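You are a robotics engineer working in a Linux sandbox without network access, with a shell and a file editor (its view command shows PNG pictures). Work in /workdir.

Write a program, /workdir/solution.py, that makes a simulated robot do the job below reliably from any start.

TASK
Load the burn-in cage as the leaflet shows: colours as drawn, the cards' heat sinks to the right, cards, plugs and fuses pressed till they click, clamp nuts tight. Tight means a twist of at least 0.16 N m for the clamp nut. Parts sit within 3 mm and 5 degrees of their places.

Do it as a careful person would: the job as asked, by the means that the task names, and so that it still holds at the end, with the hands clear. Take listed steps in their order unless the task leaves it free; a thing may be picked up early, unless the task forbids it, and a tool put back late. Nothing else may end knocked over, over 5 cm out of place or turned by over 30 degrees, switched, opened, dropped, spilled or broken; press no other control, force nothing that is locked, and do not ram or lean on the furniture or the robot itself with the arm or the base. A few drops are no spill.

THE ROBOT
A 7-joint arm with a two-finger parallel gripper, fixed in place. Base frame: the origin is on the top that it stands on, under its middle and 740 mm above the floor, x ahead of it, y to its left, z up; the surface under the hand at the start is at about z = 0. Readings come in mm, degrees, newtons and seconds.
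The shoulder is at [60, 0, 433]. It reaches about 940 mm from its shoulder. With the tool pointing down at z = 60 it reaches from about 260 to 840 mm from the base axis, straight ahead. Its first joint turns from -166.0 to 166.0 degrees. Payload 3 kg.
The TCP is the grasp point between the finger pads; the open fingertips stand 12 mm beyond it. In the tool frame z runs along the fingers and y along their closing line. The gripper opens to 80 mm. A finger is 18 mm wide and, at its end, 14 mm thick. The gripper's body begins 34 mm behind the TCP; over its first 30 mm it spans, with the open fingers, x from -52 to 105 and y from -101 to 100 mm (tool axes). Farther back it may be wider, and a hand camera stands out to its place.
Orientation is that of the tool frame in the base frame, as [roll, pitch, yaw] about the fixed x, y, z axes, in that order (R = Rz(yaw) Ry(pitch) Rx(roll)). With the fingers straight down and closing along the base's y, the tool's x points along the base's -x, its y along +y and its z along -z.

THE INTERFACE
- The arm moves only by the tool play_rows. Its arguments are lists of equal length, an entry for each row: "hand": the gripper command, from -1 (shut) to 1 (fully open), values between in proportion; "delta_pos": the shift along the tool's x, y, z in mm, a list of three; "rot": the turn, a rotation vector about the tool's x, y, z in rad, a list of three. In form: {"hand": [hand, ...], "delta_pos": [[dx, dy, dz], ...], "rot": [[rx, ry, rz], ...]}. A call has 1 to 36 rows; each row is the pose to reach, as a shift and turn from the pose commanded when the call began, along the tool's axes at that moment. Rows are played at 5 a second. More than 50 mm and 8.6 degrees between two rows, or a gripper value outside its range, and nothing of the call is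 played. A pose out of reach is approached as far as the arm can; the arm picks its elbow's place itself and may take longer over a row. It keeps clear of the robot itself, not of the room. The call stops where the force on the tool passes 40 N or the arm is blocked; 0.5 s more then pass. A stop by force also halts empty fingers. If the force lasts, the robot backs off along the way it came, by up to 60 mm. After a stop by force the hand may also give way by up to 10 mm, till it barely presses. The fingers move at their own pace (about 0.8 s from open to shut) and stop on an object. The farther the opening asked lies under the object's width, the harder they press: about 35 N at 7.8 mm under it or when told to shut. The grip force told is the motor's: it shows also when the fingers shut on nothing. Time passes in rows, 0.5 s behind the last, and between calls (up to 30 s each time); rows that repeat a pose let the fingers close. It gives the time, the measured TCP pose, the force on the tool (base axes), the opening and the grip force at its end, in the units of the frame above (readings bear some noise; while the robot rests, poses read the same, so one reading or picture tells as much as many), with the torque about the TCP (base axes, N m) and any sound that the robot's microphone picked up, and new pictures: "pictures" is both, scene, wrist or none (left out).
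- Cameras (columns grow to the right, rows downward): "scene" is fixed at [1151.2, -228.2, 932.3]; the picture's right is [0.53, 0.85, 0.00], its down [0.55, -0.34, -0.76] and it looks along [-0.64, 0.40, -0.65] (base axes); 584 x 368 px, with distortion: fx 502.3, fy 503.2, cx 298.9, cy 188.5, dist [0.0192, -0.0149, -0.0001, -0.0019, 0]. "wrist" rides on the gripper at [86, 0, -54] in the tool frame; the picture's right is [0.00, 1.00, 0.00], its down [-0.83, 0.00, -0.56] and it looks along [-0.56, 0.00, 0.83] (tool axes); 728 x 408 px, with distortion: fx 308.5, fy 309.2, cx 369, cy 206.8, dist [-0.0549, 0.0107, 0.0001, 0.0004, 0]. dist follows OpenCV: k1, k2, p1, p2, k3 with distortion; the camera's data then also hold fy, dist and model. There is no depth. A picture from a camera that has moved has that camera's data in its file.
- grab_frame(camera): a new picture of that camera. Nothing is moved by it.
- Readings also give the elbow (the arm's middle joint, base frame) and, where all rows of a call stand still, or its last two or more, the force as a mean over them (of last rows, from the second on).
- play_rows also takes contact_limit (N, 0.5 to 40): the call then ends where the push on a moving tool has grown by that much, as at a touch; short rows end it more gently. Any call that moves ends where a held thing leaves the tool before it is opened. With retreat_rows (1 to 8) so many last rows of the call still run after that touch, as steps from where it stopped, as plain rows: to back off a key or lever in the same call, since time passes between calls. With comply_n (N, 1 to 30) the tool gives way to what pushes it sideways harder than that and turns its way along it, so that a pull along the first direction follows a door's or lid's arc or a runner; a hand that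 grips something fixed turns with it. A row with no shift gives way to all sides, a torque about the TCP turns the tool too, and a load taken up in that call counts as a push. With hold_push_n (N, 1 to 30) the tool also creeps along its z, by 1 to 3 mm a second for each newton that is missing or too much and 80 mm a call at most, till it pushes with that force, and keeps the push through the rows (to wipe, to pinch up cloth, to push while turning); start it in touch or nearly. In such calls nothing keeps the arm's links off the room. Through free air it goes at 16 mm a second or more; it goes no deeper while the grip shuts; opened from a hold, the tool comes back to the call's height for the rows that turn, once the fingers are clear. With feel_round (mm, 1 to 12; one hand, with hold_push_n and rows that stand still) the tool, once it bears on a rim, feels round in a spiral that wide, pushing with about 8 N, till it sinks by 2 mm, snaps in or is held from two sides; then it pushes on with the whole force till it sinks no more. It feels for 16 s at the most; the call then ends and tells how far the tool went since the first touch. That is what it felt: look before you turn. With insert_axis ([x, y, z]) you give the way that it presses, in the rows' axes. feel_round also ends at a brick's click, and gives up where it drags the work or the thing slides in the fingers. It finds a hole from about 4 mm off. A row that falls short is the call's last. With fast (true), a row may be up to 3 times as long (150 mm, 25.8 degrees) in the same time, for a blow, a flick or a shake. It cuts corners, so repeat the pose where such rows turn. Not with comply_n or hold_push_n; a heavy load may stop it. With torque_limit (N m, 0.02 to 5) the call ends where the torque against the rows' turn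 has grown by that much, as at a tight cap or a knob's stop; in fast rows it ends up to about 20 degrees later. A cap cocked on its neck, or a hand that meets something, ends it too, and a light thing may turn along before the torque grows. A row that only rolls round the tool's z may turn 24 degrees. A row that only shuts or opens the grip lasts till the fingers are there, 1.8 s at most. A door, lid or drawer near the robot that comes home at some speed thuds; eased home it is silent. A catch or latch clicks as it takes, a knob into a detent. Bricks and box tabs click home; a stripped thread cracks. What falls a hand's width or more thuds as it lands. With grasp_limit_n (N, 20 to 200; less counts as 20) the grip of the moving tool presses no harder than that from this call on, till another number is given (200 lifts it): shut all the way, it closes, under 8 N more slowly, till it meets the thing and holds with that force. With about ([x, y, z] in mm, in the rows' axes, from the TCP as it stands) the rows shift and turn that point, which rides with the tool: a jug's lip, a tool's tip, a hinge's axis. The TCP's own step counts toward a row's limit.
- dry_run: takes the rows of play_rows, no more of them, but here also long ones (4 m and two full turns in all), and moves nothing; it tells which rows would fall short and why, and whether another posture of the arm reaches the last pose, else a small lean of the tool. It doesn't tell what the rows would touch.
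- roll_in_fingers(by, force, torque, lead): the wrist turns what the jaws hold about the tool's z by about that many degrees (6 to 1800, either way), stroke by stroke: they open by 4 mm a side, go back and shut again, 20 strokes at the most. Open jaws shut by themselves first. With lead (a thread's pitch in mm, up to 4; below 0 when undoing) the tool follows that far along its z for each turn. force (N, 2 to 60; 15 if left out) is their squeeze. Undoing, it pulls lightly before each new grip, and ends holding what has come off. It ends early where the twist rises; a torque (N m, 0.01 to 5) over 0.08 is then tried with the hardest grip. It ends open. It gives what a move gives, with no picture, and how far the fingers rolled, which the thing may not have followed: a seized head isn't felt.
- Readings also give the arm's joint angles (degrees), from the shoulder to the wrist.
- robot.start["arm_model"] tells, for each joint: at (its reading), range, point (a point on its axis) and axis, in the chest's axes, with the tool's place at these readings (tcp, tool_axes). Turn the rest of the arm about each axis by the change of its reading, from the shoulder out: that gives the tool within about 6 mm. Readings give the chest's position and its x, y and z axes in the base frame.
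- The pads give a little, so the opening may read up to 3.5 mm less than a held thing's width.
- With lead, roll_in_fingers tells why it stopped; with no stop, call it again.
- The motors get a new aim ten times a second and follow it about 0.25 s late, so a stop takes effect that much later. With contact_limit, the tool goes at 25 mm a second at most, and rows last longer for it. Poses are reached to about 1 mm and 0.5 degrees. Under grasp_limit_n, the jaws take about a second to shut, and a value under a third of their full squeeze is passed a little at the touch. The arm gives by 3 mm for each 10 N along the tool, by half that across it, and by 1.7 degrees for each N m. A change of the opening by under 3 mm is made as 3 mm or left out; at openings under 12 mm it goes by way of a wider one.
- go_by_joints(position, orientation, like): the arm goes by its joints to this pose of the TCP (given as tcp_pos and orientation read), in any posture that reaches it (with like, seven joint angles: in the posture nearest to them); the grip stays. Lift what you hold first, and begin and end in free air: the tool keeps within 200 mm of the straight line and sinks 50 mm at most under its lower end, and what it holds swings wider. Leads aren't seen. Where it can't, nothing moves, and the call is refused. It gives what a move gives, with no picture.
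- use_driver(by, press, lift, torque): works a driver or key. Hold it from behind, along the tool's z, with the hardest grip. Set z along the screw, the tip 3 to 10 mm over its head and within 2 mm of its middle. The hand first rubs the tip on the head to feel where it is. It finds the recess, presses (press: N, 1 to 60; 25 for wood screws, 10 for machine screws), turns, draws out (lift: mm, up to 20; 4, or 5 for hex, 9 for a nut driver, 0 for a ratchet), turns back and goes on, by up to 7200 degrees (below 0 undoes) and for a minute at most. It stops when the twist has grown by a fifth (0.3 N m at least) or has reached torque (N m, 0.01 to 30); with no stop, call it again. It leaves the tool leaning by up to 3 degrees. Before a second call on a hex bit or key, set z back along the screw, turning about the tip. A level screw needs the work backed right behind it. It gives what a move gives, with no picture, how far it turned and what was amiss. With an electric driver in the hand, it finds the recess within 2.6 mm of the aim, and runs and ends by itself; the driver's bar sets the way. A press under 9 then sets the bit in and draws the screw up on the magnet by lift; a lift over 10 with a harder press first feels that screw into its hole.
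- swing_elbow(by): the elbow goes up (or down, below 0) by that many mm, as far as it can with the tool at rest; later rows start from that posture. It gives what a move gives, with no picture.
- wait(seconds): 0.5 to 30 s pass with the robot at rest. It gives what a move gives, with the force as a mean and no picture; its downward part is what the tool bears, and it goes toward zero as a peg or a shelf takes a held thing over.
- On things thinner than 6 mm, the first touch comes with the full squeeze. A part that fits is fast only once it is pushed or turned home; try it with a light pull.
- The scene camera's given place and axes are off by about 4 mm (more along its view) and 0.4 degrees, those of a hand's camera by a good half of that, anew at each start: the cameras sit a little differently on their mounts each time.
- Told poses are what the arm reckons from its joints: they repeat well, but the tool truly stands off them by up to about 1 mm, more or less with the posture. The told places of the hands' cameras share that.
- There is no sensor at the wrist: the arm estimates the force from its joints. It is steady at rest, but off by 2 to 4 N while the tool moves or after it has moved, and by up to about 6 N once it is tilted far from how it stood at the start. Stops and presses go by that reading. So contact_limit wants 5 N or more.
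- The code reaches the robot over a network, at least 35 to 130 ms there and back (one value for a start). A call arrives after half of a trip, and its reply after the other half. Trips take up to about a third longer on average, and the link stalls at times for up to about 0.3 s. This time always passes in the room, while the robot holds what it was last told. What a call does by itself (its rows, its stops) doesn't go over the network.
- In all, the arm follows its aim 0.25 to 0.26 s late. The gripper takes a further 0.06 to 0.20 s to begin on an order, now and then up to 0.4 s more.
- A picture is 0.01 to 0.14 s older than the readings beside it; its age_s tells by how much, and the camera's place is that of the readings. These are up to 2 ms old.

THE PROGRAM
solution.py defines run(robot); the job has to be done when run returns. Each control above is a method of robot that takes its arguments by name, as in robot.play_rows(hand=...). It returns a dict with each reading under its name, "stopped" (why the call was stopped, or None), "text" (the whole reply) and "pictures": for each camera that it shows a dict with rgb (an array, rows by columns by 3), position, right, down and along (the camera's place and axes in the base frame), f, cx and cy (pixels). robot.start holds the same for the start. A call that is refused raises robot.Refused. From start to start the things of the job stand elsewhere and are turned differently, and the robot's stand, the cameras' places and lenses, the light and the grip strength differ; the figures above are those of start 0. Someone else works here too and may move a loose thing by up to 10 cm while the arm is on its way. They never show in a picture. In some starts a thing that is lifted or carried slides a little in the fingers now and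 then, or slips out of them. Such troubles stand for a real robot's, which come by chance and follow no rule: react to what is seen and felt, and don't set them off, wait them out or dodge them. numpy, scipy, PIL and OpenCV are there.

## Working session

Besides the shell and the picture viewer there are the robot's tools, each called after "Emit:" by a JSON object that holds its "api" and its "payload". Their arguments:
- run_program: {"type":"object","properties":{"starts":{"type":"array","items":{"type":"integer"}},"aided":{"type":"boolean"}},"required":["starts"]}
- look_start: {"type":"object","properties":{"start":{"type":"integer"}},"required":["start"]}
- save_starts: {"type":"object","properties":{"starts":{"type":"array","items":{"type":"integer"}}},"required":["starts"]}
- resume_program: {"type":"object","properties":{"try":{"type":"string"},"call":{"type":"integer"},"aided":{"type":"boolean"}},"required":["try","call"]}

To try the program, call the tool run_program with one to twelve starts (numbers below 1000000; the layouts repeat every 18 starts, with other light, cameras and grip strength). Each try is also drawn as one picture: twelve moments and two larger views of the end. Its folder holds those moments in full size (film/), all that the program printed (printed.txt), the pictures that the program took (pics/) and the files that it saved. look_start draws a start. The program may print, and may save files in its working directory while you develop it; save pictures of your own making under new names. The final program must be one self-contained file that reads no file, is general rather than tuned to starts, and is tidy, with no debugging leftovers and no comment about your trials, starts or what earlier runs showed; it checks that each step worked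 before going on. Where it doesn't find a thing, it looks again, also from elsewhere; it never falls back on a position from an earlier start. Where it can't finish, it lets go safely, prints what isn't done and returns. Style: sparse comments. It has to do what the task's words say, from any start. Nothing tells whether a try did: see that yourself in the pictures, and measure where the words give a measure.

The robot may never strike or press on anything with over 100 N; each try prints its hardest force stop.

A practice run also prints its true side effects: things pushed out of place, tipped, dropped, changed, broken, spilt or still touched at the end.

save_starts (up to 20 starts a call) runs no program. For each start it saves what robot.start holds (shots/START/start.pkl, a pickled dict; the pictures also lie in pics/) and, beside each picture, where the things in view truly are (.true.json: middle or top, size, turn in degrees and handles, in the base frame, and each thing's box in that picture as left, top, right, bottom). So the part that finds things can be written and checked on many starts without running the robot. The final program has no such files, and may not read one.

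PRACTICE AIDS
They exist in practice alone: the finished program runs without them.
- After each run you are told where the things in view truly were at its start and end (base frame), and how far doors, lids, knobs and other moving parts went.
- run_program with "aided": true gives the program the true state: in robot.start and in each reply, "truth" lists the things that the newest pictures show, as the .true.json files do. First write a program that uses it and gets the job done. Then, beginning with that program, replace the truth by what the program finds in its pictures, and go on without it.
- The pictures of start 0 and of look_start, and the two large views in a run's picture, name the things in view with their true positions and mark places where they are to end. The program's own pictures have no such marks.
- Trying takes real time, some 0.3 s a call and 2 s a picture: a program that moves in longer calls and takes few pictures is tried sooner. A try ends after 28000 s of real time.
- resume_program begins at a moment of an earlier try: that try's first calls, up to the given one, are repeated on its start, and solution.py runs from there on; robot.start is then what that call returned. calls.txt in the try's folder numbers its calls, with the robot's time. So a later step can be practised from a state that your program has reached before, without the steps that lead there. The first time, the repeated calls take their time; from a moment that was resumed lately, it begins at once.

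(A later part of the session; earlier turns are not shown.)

Emit:
{"api": "run_program", "payload": {"starts": [54,57,56,68,63,65], "aided": true}}

```text
start 54: the program ran to its end; ended at 66 s after 39 calls; force stops 0; side effects: none; picture: runs/011_start54/film.png
truly, at the start (base frame, mm): card guide middle [-3.0, 383.0, 33.0], turned 0.0 degrees; card guide middle [-3.0, 439.0, 33.0], turned 180.0 degrees; hold-down bar middle [515.0, 357.0, 20.0], turned 0.0 degrees; red driver card middle [10.0, 305.0, 50.0], turned 0.0 degrees; red load plug middle [480.0, 215.0, 23.0], turned 0.0 degrees; blue driver card middle [-98.0, 305.0, 50.0], turned 0.0 degrees; blue load plug middle [530.0, 277.0, 23.0], turned 0.0 degrees; yellow driver card middle [46.0, 305.0, 50.0], turned 0.0 degrees; yellow load plug middle [436.0, 236.0, 16.0], turned 0.0 degrees; yellow driver card middle [-62.0, 305.0, 50.0], turned 0.0 degrees; yellow load plug middle [480.0, 277.0, 23.0], turned 0.0 degrees; red driver card middle [82.0, 305.0, 50.0], turned 0.0 degrees; red load plug middle [416.0, 282.0, 16.0], turned 19.0 degrees; blue driver card middle [-26.0, 305.0, 50.0], turned 0.0 degrees; blue load plug middle [495.0, 158.0, 8.0], turned -44.0 degrees; cartridge fuse middle [617.0, 158.0, 5.0], turned 50.0 degrees
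truly, at the end (base frame, mm): card guide middle [-3.0, 383.0, 33.0], turned 0.0 degrees; card guide middle [-3.0, 439.0, 33.0], turned 180.0 degrees; hold-down bar middle [515.0, 357.0, 20.0], turned 0.0 degrees; red driver card middle [10.0, 305.0, 50.0], turned 0.0 degrees; red load plug middle [480.0, 215.0, 23.0], turned 0.0 degrees; blue driver card middle [-98.0, 305.0, 50.0], turned 0.0 degrees; blue load plug middle [530.0, 277.0, 23.0], turned 0.0 degrees; yellow driver card middle [46.0, 305.0, 50.0], turned 0.0 degrees; yellow load plug middle [436.0, 236.0, 16.0], turned 0.0 degrees; yellow driver card middle [-62.0, 305.0, 50.0], turned 0.0 degrees; yellow load plug middle [480.0, 277.0, 23.0], turned 0.0 degrees; red driver card middle [82.0, 305.0, 50.0], turned 0.0 degrees; red load plug middle [416.0, 282.0, 16.0], turned 19.0 degrees; blue driver card middle [-26.0, 305.0, 50.0], turned 0.0 degrees; blue load plug middle [495.0, 158.0, 8.0], turned -44.0 degrees; cartridge fuse middle [617.0, 158.0, 5.0], turned 50.0 degrees
ne 1103, in guesses
    slices.update({(height, t): v for t, v in vote(views, points, tints).items()})
                                              ~~~~^^^^^^^^^^^^^^^^^^^^^^
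  File "solution.py", line 918, in vote
    sums[tint] = sums[tint] + weight * (2 * sample(view.mask(tint), uv) - 1)
                                                   ~~~~~~~~~^^^^^^
  File "solution.py", line 189, in mask
    self.maps[tint, "mask"] = masks[{"white": "cream", "steel": "light"}.get(tint, tint)]().astype(np.float32)
                              ~~~~~~~~~~~~~~~~~~~~~~~~~~~~~~~~~~~~~~~~~~~~~~~~~~~~~~~~~~~^^
  File "solution.py", line 185, in <lambda>
    "light": lambda: ramp(total / around, 1.0, 1.2) * ramp(verdure, 0.1, 0.05),
                                  ^^^^^^
NameError: cannot access free variable 'around' where it is not associated with a value in enclosing scope. Did you mean: 'ground'?

calls 39 cpu 32

start 57: the program ran to its end; ended at 62 s after 36 calls; force stops 0; side effects: none; picture: runs/011_start57/film.png
truly, at the start (base frame, mm): card guide middle [97.0, 383.0, 33.0], turned 0.0 degrees; card guide middle [97.0, 439.0, 33.0], turned 180.0 degrees; hold-down bar middle [615.0, 357.0, 20.0], turned 0.0 degrees; red driver card middle [110.0, 305.0, 50.0], turned 0.0 degrees; red load plug middle [580.0, 215.0, 23.0], turned 0.0 degrees; blue driver card middle [2.0, 305.0, 50.0], turned 0.0 degrees; blue load plug middle [676.0, 311.0, 16.0], turned 91.0 degrees; yellow driver card middle [146.0, 305.0, 50.0], turned 0.0 degrees; yellow load plug middle [523.0, 163.0, 8.0], turned -6.0 degrees; yellow driver card middle [38.0, 305.0, 50.0], turned 0.0 degrees; yellow load plug middle [570.0, 275.0, 16.0], turned 69.0 degrees; red driver card middle [182.0, 305.0, 50.0], turned 0.0 degrees; red load plug middle [523.0, 292.0, 16.0], turned -120.0 degrees; blue driver card middle [74.0, 305.0, 50.0],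 turned 0.0 degrees; blue load plug middle [621.0, 207.0, 16.0], turned -177.0 degrees; cartridge fuse middle [741.0, 200.0, 13.0], turned -54.0 degrees
truly, at the end (base frame, mm): card guide middle [97.0, 383.0, 33.0], turned 0.0 degrees; card guide middle [97.0, 439.0, 33.0], turned 180.0 degrees; hold-down bar middle [615.0, 357.0, 20.0], turned 0.0 degrees; red driver card middle [110.0, 305.0, 50.0], turned 0.0 degrees; red load plug middle [580.0, 215.0, 23.0], turned 0.0 degrees; blue driver card middle [2.0, 305.0, 50.0], turned 0.0 degrees; blue load plug middle [676.0, 311.0, 16.0], turned 91.0 degrees; yellow driver card middle [146.0, 305.0, 50.0], turned 0.0 degrees; yellow load plug middle [523.0, 163.0, 8.0], turned -6.0 degrees; yellow driver card middle [38.0, 305.0, 50.0], turned 0.0 degrees; yellow load plug middle [570.0, 275.0, 16.0], turned 69.0 degrees; red driver card middle [182.0, 305.0, 50.0], turned 0.0 degrees; red load plug middle [523.0, 292.0, 16.0], turned -120.0 degrees; blue driver card middle [74.0, 305.0, 50.0], turned 0.0 degrees; blue load plug middle [621.0, 207.0, 16.0], turned -177.0 degrees; cartridge fuse middle [741.0, 200.0, 13.0], turned -54.0 degrees
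ne 1103, in guesses
    slices.update({(height, t): v for t, v in vote(views, points, tints).items()})
                                              ~~~~^^^^^^^^^^^^^^^^^^^^^^
  File "solution.py", line 918, in vote
    sums[tint] = sums[tint] + weight * (2 * sample(view.mask(tint), uv) - 1)
                                                   ~~~~~~~~~^^^^^^
  File "solution.py", line 189, in mask
    self.maps[tint, "mask"] = masks[{"white": "cream", "steel": "light"}.get(tint, tint)]().astype(np.float32)
                              ~~~~~~~~~~~~~~~~~~~~~~~~~~~~~~~~~~~~~~~~~~~~~~~~~~~~~~~~~~~^^
  File "solution.py", line 185, in <lambda>
    "light": lambda: ramp(total / around, 1.0, 1.2) * ramp(verdure, 0.1, 0.05),
                                  ^^^^^^
NameError: cannot access free variable 'around' where it is not associated with a value in enclosing scope. Did you mean: 'ground'?

calls 36 cpu 29

start 56: the program ran to its end; ended at 66 s after 40 calls; force stops 0; side effects: none; picture: runs/011_start56/film.png
truly, at the start (base frame, mm): card guide middle [753.0, 267.0, 33.0], turned 180.0 degrees; card guide middle [753.0, 211.0, 33.0], turned 0.0 degrees; hold-down bar middle [235.0, 293.0, 20.0], turned -180.0 degrees; red driver card middle [740.0, 345.0, 50.0], turned -180.0 degrees; red load plug middle [270.0, 435.0, 23.0], turned -180.0 degrees; blue driver card middle [848.0, 345.0, 50.0], turned -180.0 degrees; blue load plug middle [219.0, 327.0, 16.0], turned 160.0 degrees; yellow driver card middle [704.0, 345.0, 50.0], turned -180.0 degrees; yellow load plug middle [307.0, 486.0, 13.0], turned 90.0 degrees; yellow driver card middle [812.0, 345.0, 50.0], turned -180.0 degrees; yellow load plug middle [251.0, 350.0, 16.0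], turned 169.0 degrees; red driver card middle [668.0, 345.0, 50.0], turned -180.0 degrees; red load plug middle [317.0, 330.0, 16.0], turned 116.0 degrees; blue driver card middle [776.0, 345.0, 50.0], turned -180.0 degrees; blue load plug middle [226.0, 456.0, 16.0], turned 52.0 degrees; cartridge fuse middle [85.0, 449.0, 5.0], turned 87.0 degrees
truly, at the end (base frame, mm): card guide middle [753.0, 267.0, 33.0], turned 180.0 degrees; card guide middle [753.0, 211.0, 33.0], turned 0.0 degrees; hold-down bar middle [235.0, 293.0, 20.0], turned -180.0 degrees; red driver card middle [740.0, 345.0, 50.0], turned -180.0 degrees; red load plug middle [270.0, 435.0, 23.0], turned -180.0 degrees; blue driver card middle [848.0, 345.0, 50.0], turned -180.0 degrees; blue load plug middle [219.0, 327.0, 16.0], turned 160.0 degrees; yellow driver card middle [704.0, 345.0, 50.0], turned -180.0 degrees; yellow load plug middle [307.0, 486.0, 13.0], turned 90.0 degrees; yellow driver card middle [812.0, 345.0, 50.0], turned -180.0 degrees; yellow load plug middle [251.0, 350.0, 16.0], turned 169.0 degrees; red driver card middle [668.0, 345.0, 50.0], turned -180.0 degrees; red load plug middle [317.0, 330.0, 16.0], turned 116.0 degrees; blue driver card middle [776.0, 345.0, 50.0], turned -180.0 degrees; blue load plug middle [226.0, 456.0, 16.0], turned 52.0 degrees; cartridge fuse middle [85.0, 449.0, 5.0], turned 87.0 degrees
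ne 1103, in guesses
    slices.update({(height, t): v for t, v in vote(views, points, tints).items()})
                                              ~~~~^^^^^^^^^^^^^^^^^^^^^^
  File "solution.py", line 918, in vote
    sums[tint] = sums[tint] + weight * (2 * sample(view.mask(tint), uv) - 1)
                                                   ~~~~~~~~~^^^^^^
  File "solution.py", line 189, in mask
    self.maps[tint, "mask"] = masks[{"white": "cream", "steel": "light"}.get(tint, tint)]().astype(np.float32)
                              ~~~~~~~~~~~~~~~~~~~~~~~~~~~~~~~~~~~~~~~~~~~~~~~~~~~~~~~~~~~^^
  File "solution.py", line 185, in <lambda>
    "light": lambda: ramp(total / around, 1.0, 1.2) * ramp(verdure, 0.1, 0.05),
                                  ^^^^^^
NameError: cannot access free variable 'around' where it is not associated with a value in enclosing scope. Did you mean: 'ground'?

calls 40 cpu 29

start 68: the program ran to its end; ended at 68 s after 37 calls; force stops 0; side effects: none; picture: runs/011_start68/film.png
truly, at the start (base frame, mm): card guide middle [703.0, 217.0, 33.0], turned -180.0 degrees; card guide middle [703.0, 161.0, 33.0], turned 0.0 degrees; hold-down bar middle [185.0, 243.0, 20.0], turned -180.0 degrees; red driver card middle [690.0, 295.0, 50.0], turned -180.0 degrees; red load plug middle [193.0, 381.0, 16.0], turned 63.0 degrees; blue driver card middle [798.0, 295.0, 50.0], turned -180.0 degrees; blue load plug middle [170.0, 323.0, 23.0], turned -180.0 degrees; yellow driver card middle [654.0, 295.0, 50.0], turned -180.0 degrees; yellow load plug middle [291.0, 372.0, 16.0], turned 77.0 degrees; yellow driver card middle [762.0, 295.0, 50.0], turned -180.0 degrees; yellow load plug middle [210.0, 300.0, 16.0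], turned -166.0 degrees; red driver card middle [618.0, 295.0, 50.0], turned -180.0 degrees; red load plug middle [270.0, 323.0, 23.0], turned -180.0 degrees; blue driver card middle [726.0, 295.0, 50.0], turned -180.0 degrees; blue load plug middle [174.0, 433.0, 13.0], turned 90.0 degrees; cartridge fuse middle [143.0, 362.0, 13.0], turned 93.0 degrees
truly, at the end (base frame, mm): card guide middle [703.0, 217.0, 33.0], turned -180.0 degrees; card guide middle [703.0, 161.0, 33.0], turned 0.0 degrees; hold-down bar middle [185.0, 243.0, 20.0], turned -180.0 degrees; red driver card middle [690.0, 295.0, 50.0], turned -180.0 degrees; red load plug middle [193.0, 381.0, 16.0], turned 63.0 degrees; blue driver card middle [798.0, 295.0, 50.0], turned -180.0 degrees; blue load plug middle [170.0, 323.0, 23.0], turned -180.0 degrees; yellow driver card middle [654.0, 295.0, 50.0], turned -180.0 degrees; yellow load plug middle [291.0, 372.0, 16.0], turned 77.0 degrees; yellow driver card middle [762.0, 295.0, 50.0], turned -180.0 degrees; yellow load plug middle [210.0, 300.0, 16.0], turned -166.0 degrees; red driver card middle [618.0, 295.0, 50.0], turned -180.0 degrees; red load plug middle [270.0, 323.0, 23.0], turned -180.0 degrees; blue driver card middle [726.0, 295.0, 50.0], turned -180.0 degrees; blue load plug middle [174.0, 433.0, 13.0], turned 90.0 degrees; cartridge fuse middle [143.0, 362.0, 13.0], turned 93.0 degrees
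ne 1103, in guesses
    slices.update({(height, t): v for t, v in vote(views, points, tints).items()})
                                              ~~~~^^^^^^^^^^^^^^^^^^^^^^
  File "solution.py", line 918, in vote
    sums[tint] = sums[tint] + weight * (2 * sample(view.mask(tint), uv) - 1)
                                                   ~~~~~~~~~^^^^^^
  File "solution.py", line 189, in mask
    self.maps[tint, "mask"] = masks[{"white": "cream", "steel": "light"}.get(tint, tint)]().astype(np.float32)
                              ~~~~~~~~~~~~~~~~~~~~~~~~~~~~~~~~~~~~~~~~~~~~~~~~~~~~~~~~~~~^^
  File "solution.py", line 185, in <lambda>
    "light": lambda: ramp(total / around, 1.0, 1.2) * ramp(verdure, 0.1, 0.05),
                                  ^^^^^^
NameError: cannot access free variable 'around' where it is not associated with a value in enclosing scope. Did you mean: 'ground'?

calls 37 cpu 31

start 63: the program ran to its end; ended at 70 s after 39 calls; force stops 0; side effects: none; picture: runs/011_start63/film.png
truly, at the start (base frame, mm): card guide middle [721.0, -344.0, 33.0], turned 135.0 degrees; card guide middle [682.0, -383.0, 33.0], turned -45.0 degrees; hold-down bar middle [373.0, 41.0, 20.0], turned 135.0 degrees; red driver card middle [767.0, -280.0, 50.0], turned 135.0 degrees; red load plug middle [487.0, 97.0, 16.0], turned 96.0 degrees; blue driver card middle [844.0, -356.0, 50.0], turned 135.0 degrees; blue load plug middle [419.0, 108.0, 23.0], turned 135.0 degrees; yellow driver card middle [742.0, -254.0, 50.0], turned 135.0 degrees; yellow load plug middle [523.0, 70.0, 16.0], turned 69.0 degrees; yellow driver card middle [818.0, -331.0, 50.0], turned 135.0 degrees; yellow load plug middle [455.0, 73.0, 23.0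], turned 135.0 degrees; red driver card middle [717.0, -229.0, 50.0], turned 135.0 degrees; red load plug middle [490.0, 37.0, 23.0], turned 135.0 degrees; blue driver card middle [793.0, -305.0, 50.0], turned 135.0 degrees; blue load plug middle [465.0, 175.0, 16.0], turned -48.0 degrees; cartridge fuse middle [413.0, 245.0, 13.0], turned 49.0 degrees
truly, at the end (base frame, mm): card guide middle [721.0, -344.0, 33.0], turned 135.0 degrees; card guide middle [682.0, -383.0, 33.0], turned -45.0 degrees; hold-down bar middle [373.0, 41.0, 20.0], turned 135.0 degrees; red driver card middle [767.0, -280.0, 50.0], turned 135.0 degrees; red load plug middle [487.0, 97.0, 16.0], turned 96.0 degrees; blue driver card middle [844.0, -356.0, 50.0], turned 135.0 degrees; blue load plug middle [419.0, 108.0, 23.0], turned 135.0 degrees; yellow driver card middle [742.0, -254.0, 50.0], turned 135.0 degrees; yellow load plug middle [523.0, 70.0, 16.0], turned 69.0 degrees; yellow driver card middle [818.0, -331.0, 50.0], turned 135.0 degrees; yellow load plug middle [455.0, 73.0, 23.0], turned 135.0 degrees; red driver card middle [717.0, -229.0, 50.0], turned 135.0 degrees; red load plug middle [490.0, 37.0, 23.0], turned 135.0 degrees; blue driver card middle [793.0, -305.0, 50.0], turned 135.0 degrees; blue load plug middle [465.0, 175.0, 16.0], turned -48.0 degrees; cartridge fuse middle [413.0, 245.0, 13.0], turned 49.0 degrees
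ne 1103, in guesses
    slices.update({(height, t): v for t, v in vote(views, points, tints).items()})
                                              ~~~~^^^^^^^^^^^^^^^^^^^^^^
  File "solution.py", line 918, in vote
    sums[tint] = sums[tint] + weight * (2 * sample(view.mask(tint), uv) - 1)
                                                   ~~~~~~~~~^^^^^^
  File "solution.py", line 189, in mask
    self.maps[tint, "mask"] = masks[{"white": "cream", "steel": "light"}.get(tint, tint)]().astype(np.float32)
                              ~~~~~~~~~~~~~~~~~~~~~~~~~~~~~~~~~~~~~~~~~~~~~~~~~~~~~~~~~~~^^
  File "solution.py", line 185, in <lambda>
    "light": lambda: ramp(total / around, 1.0, 1.2) * ramp(verdure, 0.1, 0.05),
                                  ^^^^^^
NameError: cannot access free variable 'around' where it is not associated with a value in enclosing scope. Did you mean: 'ground'?

calls 39 cpu 35

start 65: the program ran to its end; ended at 80 s after 43 calls; force stops 0; side effects: none; picture: runs/011_start65/film.png
truly, at the start (base frame, mm): card guide middle [308.0, 313.0, 33.0], turned 135.0 degrees; hold-down bar middle [617.0, -112.0, 20.0], turned -45.0 degrees; red driver card middle [222.0, 209.0, 50.0], turned -45.0 degrees; red load plug middle [438.0, -212.0, 12.0], turned -135.0 degrees; blue driver card middle [146.0, 285.0, 50.0], turned -45.0 degrees; blue load plug middle [571.0, -179.0, 23.0], turned -45.0 degrees; yellow driver card middle [248.0, 183.0, 50.0], turned -45.0 degrees; yellow load plug middle [445.0, -151.0, 16.0], turned -8.0 degrees; yellow driver card middle [172.0, 260.0, 50.0], turned -45.0 degrees; yellow load plug middle [535.0, -143.0, 23.0], turned -45.0 degrees; red driver card middle [273.0, 158.0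, 50.0], turned -45.0 degrees; red load plug middle [501.0, -76.0, 16.0], turned -87.0 degrees; blue driver card middle [197.0, 234.0, 50.0], turned -45.0 degrees; blue load plug middle [489.0, -265.0, 8.0], turned -56.0 degrees; cartridge fuse middle [646.0, -304.0, 5.0], turned 7.0 degrees; cartridge fuse middle [642.0, -217.0, 13.0], turned -158.0 degrees
truly, at the end (base frame, mm): card guide middle [269.0, 273.0, 33.0], turned -45.0 degrees; card guide middle [308.0, 313.0, 33.0], turned 135.0 degrees; hold-down bar middle [617.0, -112.0, 20.0], turned -45.0 degrees; red driver card middle [222.0, 209.0, 50.0], turned -45.0 degrees; red load plug middle [438.0, -212.0, 12.0], turned -135.0 degrees; blue driver card middle [146.0, 285.0, 50.0], turned -45.0 degrees; blue load plug middle [571.0, -179.0, 23.0], turned -45.0 degrees; yellow driver card middle [248.0, 183.0, 50.0], turned -45.0 degrees; yellow load plug middle [445.0, -151.0, 16.0], turned -8.0 degrees; yellow driver card middle [172.0, 260.0, 50.0], turned -45.0 degrees; yellow load plug middle [535.0, -143.0, 23.0], turned -45.0 degrees; red driver card middle [273.0, 158.0, 50.0], turned -45.0 degrees; red load plug middle [501.0, -76.0, 16.0], turned -87.0 degrees; blue driver card middle [197.0, 234.0, 50.0], turned -45.0 degrees; blue load plug middle [489.0, -265.0, 8.0], turned -56.0 degrees; cartridge fuse middle [646.0, -304.0, 5.0], turned 7.0 degrees
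ne 1103, in guesses
    slices.update({(height, t): v for t, v in vote(views, points, tints).items()})
                                              ~~~~^^^^^^^^^^^^^^^^^^^^^^
  File "solution.py", line 918, in vote
    sums[tint] = sums[tint] + weight * (2 * sample(view.mask(tint), uv) - 1)
                                                   ~~~~~~~~~^^^^^^
  File "solution.py", line 189, in mask
    self.maps[tint, "mask"] = masks[{"white": "cream", "steel": "light"}.get(tint, tint)]().astype(np.float32)
                              ~~~~~~~~~~~~~~~~~~~~~~~~~~~~~~~~~~~~~~~~~~~~~~~~~~~~~~~~~~~^^
  File "solution.py", line 185, in <lambda>
    "light": lambda: ramp(total / around, 1.0, 1.2) * ramp(verdure, 0.1, 0.05),
                                  ^^^^^^
NameError: cannot access free variable 'around' where it is not associated with a value in enclosing scope. Did you mean: 'ground'?

calls 43 cpu 37
```

```bash
cd /workdir && ls && wc -l src/*.py && cat src/a_geometry.py src/b_vision.py
```

```text
build.py
d1.py
d10.py
d2.py
d3.py
d4.py
d5.py
d6.py
d7.py
d8.py
d9.py
dev.py
e1.py
e2.py
e3.py
e4.py
ed.py
hook.py
k1.py
kits.pkl
lib0.py
m1.py
m2.py
m3.py
m4.py
mont.py
pics
runs
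shots
solution.py
src
start0
sub.py
t1.py
tools.py
tr.sh
v
v1.py
x_arm.py
x_drop.py
   93 src/a_geometry.py
  261 src/b_vision.py
  113 src/c_body.py
  187 src/d_kit.py
  245 src/e_arm.py
  163 src/f_find.py
  205 src/g_parts.py
  159 src/h_plan.py
  361 src/i_job.py
 1787 total
"""Loads the burn-in cage as its leaflet shows: guides, cards, plugs, fuses, bar, nuts.

Lengths are in mm, angles in degrees. Poses are 4 x 4 matrices. The kit frame lies on the
table under the middle of the cage's board: x to the right, y toward the leaflet, z up.
"""
import contextlib
import copy
import functools
import itertools

import cv2
import numpy as np
from scipy.spatial.transform import Rotation

X, Y, Z = np.eye(3)


# ---------------------------------------------------------------- poses

def shift(x=0.0, y=0.0, z=0.0):
    T = np.eye(4)
    T[:3, 3] = x, y, z
    return T


def twist(vector):
    """A turn given as a rotation vector in degrees."""
    T = np.eye(4)
    T[:3, :3] = cv2.Rodrigues(np.radians(np.asarray(vector, float)))[0]
    return T


def turn(axis, degrees):
    return twist(axis * degrees)


def nudge(six):
    return shift(*six[:3]) @ twist(six[3:6])


def inverse(T):
    out = np.eye(4)
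    out[:3, :3] = T[:3, :3].T
    out[:3, 3] = -T[:3, :3].T @ T[:3, 3]
    return out


def apply(T, points):
    return np.asarray(points, float) @ T[:3, :3].T + T[:3, 3]


def rotation_of(T):
    return np.degrees(Rotation.from_matrix(T[:3, :3]).as_rotvec())


def heading(vector):
    return float(np.degrees(np.arctan2(vector[1], vector[0])))


def wrap(angle, period=360.0):
    return (angle + period / 2) % period - period / 2


def unit(v):
    return v / (np.linalg.norm(v, axis=-1, keepdims=True) + 1e-12)


def norm(v):
    return float(np.linalg.norm(v))


def gap(A, B):
    """Distance and angle between two poses."""
    return norm(A[:3, 3] - B[:3, 3]), norm(rotation_of(inverse(A) @ B))


def blend(A, B, t):
    T = A @ twist(rotation_of(inverse(A) @ B) * t)
    T[:3, 3] = A[:3, 3] + (B[:3, 3] - A[:3, 3]) * t
    return T


def tool_pose(reading):
    T = shift(*reading["tcp_pos"])
    T[:3, :3] = Rotation.from_euler("xyz", reading["orientation"], degrees=True).as_matrix()
    return T


def hand_down(point, yaw, lean=0.0):
    """Fingers down, the camera looking toward yaw; a lean above 0 lowers the camera's side."""
    return shift(*point) @ turn(Z, yaw) @ turn(Y, 180.0 - lean)


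# ---------------------------------------------------------------- pictures and model fitting

class View:
    """A picture with its camera's pose in the frame that the caller works in."""

    def __init__(self, picture, pose, tool=None, opening=80.0, gain=1.0):
        self.rgb = picture["rgb"].astype(np.float32) * np.float32(gain)
        self.pose, self.tool, self.opening = pose, tool, opening
        self.focal = np.array([picture["f"], picture.get("fy", picture["f"])], float)
        self.centre = np.array([picture["cx"], picture["cy"]], float)
        self.dist = np.array(picture.get("dist", np.zeros(5)), float)
        self.size = np.array(self.rgb.shape[1::-1])
        self.maps = {}
        self.free = np.ones(self.rgb.shape[:2], np.uint8)
        if tool is not None:
            self.hide_fingers()

    @staticmethod
    def told_pose(picture):
        u, _, v = np.linalg.svd(np.array([picture[k] for k in ("right", "down", "along")], float).T)
        T = shift(*picture["position"])
        T[:3, :3] = u @ v
        return T

    def hide_fingers(self):
        half = self.opening / 2
        pad = [(x, half + y, z) for x in (-10, 10) for y in (-1, 15.5) for z in (-8, 13)]
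        shank = [(x, half + y, z) for x in (-12, 12) for y, z in ((8, -7), (16, -7), (12, -35), (28, -22), (28, -35))]
        for part, side in itertools.product((pad, shank), (1, -1)):
            uv = self.project(apply(self.tool, np.array(part) * (1, side, 1)))
            cv2.fillConvexPoly(self.free, cv2.convexHull(np.round(uv).astype(np.int32)), 0)

    def hide_box(self, B):
        pixels = np.stack(np.meshgrid(*(np.arange(1.5, n, 4) for n in self.size)), -1)
        rays, eye = self.rays(pixels) @ B[:3, :3] + 1e-9, (self.pose[:3, 3] - B[:3, 3]) @ B[:3, :3]
        near, far = (-np.sign(rays) * B[3, :3] - eye) / rays, (np.sign(rays) * B[3, :3] - eye) / rays
        missed = (near.max(1).clip(0) > far.min(1)).reshape(pixels.shape[:2]).astype(np.uint8)
        self.free &= cv2.resize(cv2.erode(missed, None), tuple(map(int, self.size)), interpolation=cv2.INTER_NEAREST)

    def without(self, groups):
        """A copy in which the hull of each group of points is hidden."""
        other = copy.copy(self)
        other.free = self.free.copy()
        for points in groups:
            if ((points - self.pose[:3, 3]) @ self.pose[:3, 2]).min() > 20:
                cv2.fillConvexPoly(other.free, cv2.convexHull(np.round(self.project(points)).astype(np.int32)), 0)
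        other.free = cv2.erode(other.free, np.ones((5, 5), np.uint8))
        return other

    def project(self, points, pose=None):
        pose = self.pose if pose is None else pose
        q = (np.asarray(points, float) - pose[:3, 3]) @ pose[:3, :3]
        x, y = (np.clip(q[..., k] / np.maximum(q[..., 2], 1.0), -2.5, 2.5) for k in (0, 1))
        k1, k2, p1, p2, k3 = self.dist
        r2 = x * x + y * y
        g = 1 + r2 * (k1 + r2 * (k2 + r2 * k3))
        u = x * g + 2 * p1 * x * y + p2 * (r2 + 2 * x * x)
        v = y * g + p1 * (r2 + 2 * y * y) + 2 * p2 * x * y
        return np.stack([u, v], -1) * self.focal + self.centre

    def rays(self, uv):
        K = np.array([[self.focal[0], 0, self.centre[0]], [0, self.focal[1], self.centre[1]], [0, 0, 1]])
        flat = cv2.undistortPoints(np.asarray(uv, float).reshape(-1, 1, 2), K, self.dist).reshape(-1, 2)
        return np.c_[flat, np.ones(len(flat))] @ self.pose[:3, :3].T

    def shows(self, uv, margin=3):
        inside = np.all((uv >= margin) & (uv <= self.size - 1 - margin), -1)
        ij = np.clip(np.round(uv), 0, self.size - 1).astype(int)
        return inside & (self.free[ij[..., 1], ij[..., 0]] > 0)

    def map(self, tint):
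        """A grey picture in which things of this tint stand out bright."""
        if tint not in self.maps:
            grey = np.ascontiguousarray(self.rgb @ np.array(CONTRASTS[tint], np.float32))
            self.maps[tint] = cv2.GaussianBlur(grey, (0, 0), 1.0) if tint in ("cream", "white") else grey
        return self.maps[tint]

    def mask(self, tint):
        """How surely each pixel has this tint, from 0 to 1."""
        if (tint, "mask") not in self.maps:
            red, green, blue = cv2.split(cv2.GaussianBlur(self.rgb, (0, 0), 0.8))
            total = red + green + blue + 20
            verdure = (green - (red + blue) / 2) / (green + 8)
            if tint in ("light", "dark"):
                small = np.clip(cv2.resize(total, None, fx=0.25, fy=0.25, interpolation=cv2.INTER_AREA) / 3, 0, 255)
                around = 3.0 * cv2.resize(cv2.medianBlur(small.astype(np.uint8), 31), total.shape[::-1])
            masks = {
                "red": lambda: ramp((red - green) / total, 0.2, 0.3),
                "yellow": lambda: ramp((green - blue) / total, 0.12, 0.2) * ramp((red - green) / total, 0, 0.03),
                "blue": lambda: ramp((blue - red) / total, 0.14, 0.24),
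                "cream": lambda: ramp((red - blue) / total, 0, 0.02) * ramp((red - blue) / total, 0.2, 0.12) * ramp(total, 130, 220),
                "light": lambda: ramp(total / around, 1.0, 1.2) * ramp(verdure, 0.1, 0.05),
                "dark": lambda: ramp(total / around, 0.9, 0.65) * ramp(verdure, 0.12, 0.07),
                "green": lambda: ramp(verdure, 0.25, 0.4),
                "mat": lambda: ramp(verdure, 0.04, 0.13)}
            self.maps[tint, "mask"] = masks[{"white": "cream", "steel": "light"}.get(tint, tint)]().astype(np.float32)
        return self.maps[tint, "mask"]


UNTINTED, FAINT = ("any", "other"), ("white", "cream", "steel")
CONTRASTS = {
    "dark": (0.6, -1.0, 0.0), "green": (-0.9, 1.0, 0.0), "hole": (-0.2, -0.2, -0.2), "light": (0.4, 0.0, 0.3),
    "red": (0.8, -0.9, 0.0), "yellow": (0.45, 0.35, -0.9), "blue": (-0.45, -0.45, 0.9),
    "cream": (1.1, -0.2, -0.8), "white": (1.1, -0.2, -0.8), "metal": (1.0, -1.1, 0.4), "steel": (0.4, 0.0, 0.3),
}


def ramp(values, zero, one):
    return np.clip((values - zero) / (one - zero), 0, 1)


def sample(image, uv):
    uv = np.asarray(uv, np.float32)
    grid = uv.reshape(-1, uv.shape[-2], 2)
    out = cv2.remap(image, grid, None, cv2.INTER_LINEAR, borderMode=cv2.BORDER_REPLICATE)
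    return out.reshape(uv.shape[:-1] + image.shape[2:])


def rectangle(x, y, half_x, half_y):
    return [(x - half_x, y - half_y), (x + half_x, y - half_y), (x + half_x, y + half_y), (x - half_x, y + half_y)]


def circle(x, y, radius, sides=12):
    return [(x + radius * np.cos(a), y + radius * np.sin(a)) for a in np.arange(sides) * 2 * np.pi / sides]


class Shape:
    """Convex prisms whose faces carry the name of the contrast that they show in."""

    def __init__(self):
        self.corners = np.zeros((0, 3))
        self.faces, self.tints, self.edges, self.solids, self.roundings = [], [], [], [], []

    def add(self, outline, z0, z1, top=None, sides=None, bottom=None, solid=True, pose=np.eye(4), rounding=0.0):
        n, c, f = len(outline), len(self.corners), len(self.faces)
        points = [(x, y, z) for z in (z0, z1) for x, y in outline]
        self.corners = np.vstack([self.corners, apply(pose, points)])
        for i in range(n):
            j = (i + 1) % n
            self.faces.append((c + i, c + j, c + n + j))
            self.edges += [(c + i, c + j, f + i, f + n + 1), (c + n + i, c + n + j, f + i, f + n),
                           (c + j, c + n + j, f + i, f + j)]
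        self.faces += [(c + n, c + n + 1, c + n + 2), (c + 2, c + 1, c)]
        self.tints += [sides] * n + [top, bottom]
        self.roundings += [rounding] * (n + 2)
        if solid:
            self.solids.append(slice(f, f + n + 2))
        return self

    def planes(self, corners):
        a, b, c = corners[np.array(self.faces).T]
        normals = unit(np.cross(b - a, c - a))
        return normals, np.sum(normals * a, 1)

    def hides(self, corners, points, eye):
        normals, offsets = self.planes(corners)
        hidden = np.zeros(len(points), bool)
        for part in self.solids:
            depth = offsets[part] - 0.15 - points @ normals[part].T
            rate = (eye - points) @ normals[part].T
            t = depth / np.where(np.abs(rate) < 1e-9, 1e-9, rate)
            enter = np.where(rate < 0, t, 0).max(1).clip(0)
            hidden |= enter < np.where(rate >= 0, t, 1).min(1).clip(None, 1)
        return hidden

    def outline(self, corners, view, eye_pose, spacing):
        """Points on the borders of the tinted faces that face the camera."""
        eye = eye_pose[:3, 3]
        normals, offsets = self.planes(corners)
        facing = normals @ eye - offsets > 0
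        pixels = view.project(corners, eye_pose)
        found = []
        for i, j, f, g in self.edges:
            for a, b in ((f, g), (g, f)):
                if facing[a] and self.tints[a] and not (facing[b] and self.tints[b] == self.tints[a]):
                    count = int(np.clip(norm(pixels[i] - pixels[j]) / spacing, 1, 60))
                    out = unit(normals[b] - normals[a] * (normals[a] @ normals[b]))
                    inset = 0 * out
                    if self.roundings[a] and not facing[b]:
                        both = normals[a] + normals[b]
                        side = unit(np.cross(corners[j] - corners[i], corners[i] - eye))
                        inset = self.roundings[a] * (side * np.sign(side @ both) - both)
                    found += [(i, j, t, out, inset, self.tints[a]) for t in (np.arange(count) + 1) / (count + 1)]
        return [np.array(column) for column in zip(*found)]


class Edges:
    """The model's border points in one view, matched with the picture's edges."""

    def __init__(self, shape, corners, view, eye_pose, reach, blockers=(), spacing=4.0):
        self.view, self.expected, self.count = view, 0, 0
        found = shape.outline(corners, view, eye_pose, spacing)
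        if not found:
            return
        self.i, self.j, self.t, out, self.inset, tint = found
        points = self.points(corners)
        uv = view.project(points, eye_pose)
        along = unit(view.project(points + 0.3 * unit(corners[self.j] - corners[self.i]), eye_pose) - uv)
        normal = along[:, ::-1] * (1, -1)
        normal *= np.sign(np.sum(normal * (view.project(points + 0.3 * out, eye_pose) - uv), 1))[:, None]
        seen = view.shows(uv + 2 * normal) & view.shows(uv - 2 * normal)
        for other, its_corners in [(shape, corners), *blockers]:
            seen &= ~other.hides(its_corners, points - self.inset, eye_pose[:3, 3])
        steps = np.arange(-reach - 1.5, reach + 1.6, 0.5)
        lines = uv[:, None] + steps[:, None] * normal[:, None]
        fall = np.zeros((len(uv), len(steps) - 4), np.float32)
        for name in set(tint):
            mine, plain = tint == name, name in UNTINTED or name in FAINT and reach <= 3
            image = view.rgb if plain else view.map(name)
            profile = sum(sample(image, lines[mine] + s * along[mine, None]) for s in (-1, 0, 1)) / 3
            change = profile[:, :-4] - profile[:, 4:]
            fall[mine] = np.linalg.norm(change, axis=-1) / 2.5 if plain else change
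        seen &= ~np.isin(tint, UNTINTED) | (reach <= 4)
        steps, rows = steps[2:-2], np.arange(len(uv))
        peaks = (fall[:, 1:-1] >= fall[:, :-2]) & (fall[:, 1:-1] > fall[:, 2:])
        best = np.argmax(peaks * fall[:, 1:-1] / (1 + (steps[1:-1] / reach) ** 2), 1) + 1
        a, b, c = (fall[rows, best + k] for k in (-1, 0, 1))
        offset = steps[best] + 0.25 * np.clip((a - c) / np.minimum(a - 2 * b + c, -1e-6), -1, 1)
        keep = seen & peaks[rows, best - 1] & (b > 4)
        self.expected, self.count = int(seen.sum()), int(keep.sum())
        self.i, self.j, self.t, self.inset, self.normal = (a[keep] for a in (self.i, self.j, self.t, self.inset, normal))
        self.target = (uv + offset[:, None] * normal)[keep]
        self.weight = np.clip(b[keep] / 18, 0, 1)

    def points(self, corners):
        return corners[self.i] + self.t[:, None] * (corners[self.j] - corners[self.i]) + self.inset

    def misses(self, corners, eye_pose):
        return np.sum((self.view.project(self.points(corners), eye_pose) - self.target) * self.normal, 1)


def fit(shape, views, state, spread, reaches, blockers=()):
    """Fits numbers x, which are about 0 within spread, to the views' edges.

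    state(x) gives the shape's corners and the views' camera poses. Returns x and the share of
    the model's visible border that lies on an edge.
    """
    spread = np.asarray(spread, float)
    x, share = np.zeros(len(spread)), 0.0
    for reach in reaches:
        corners, eyes = state(x)
        matches = [Edges(shape, corners, v, eye, reach, blockers) for v, eye in zip(views, eyes)]
        if sum(m.count for m in matches) < 8:
            return x, 0.0

        def misses(x):
            corners, eyes = state(x)
            return np.concatenate([m.misses(corners, eye) for m, eye in zip(matches, eyes) if m.count])

        strength = np.concatenate([m.weight for m in matches if m.count])
        r = misses(x)
        J = np.stack([(misses(x + 0.01 * e) - r) / 0.01 for e in np.eye(len(x))], 1)
        step = np.zeros(len(x))
        for scale in np.geomspace(reach, max(0.15 * reach, 0.5), 5):
            w = strength / (1 + ((r + J @ step) / scale) ** 2) ** 2 / max(1.0, scale)
            step = -np.linalg.solve((J.T * w) @ J + np.diag(spread ** -2), (J.T * w) @ r + x / spread ** 2)
        x = x + step
        share = float(np.sum(np.abs(r + J @ step) < 1.0) / max(sum(m.expected for m in matches), 1))
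    return x, share
```

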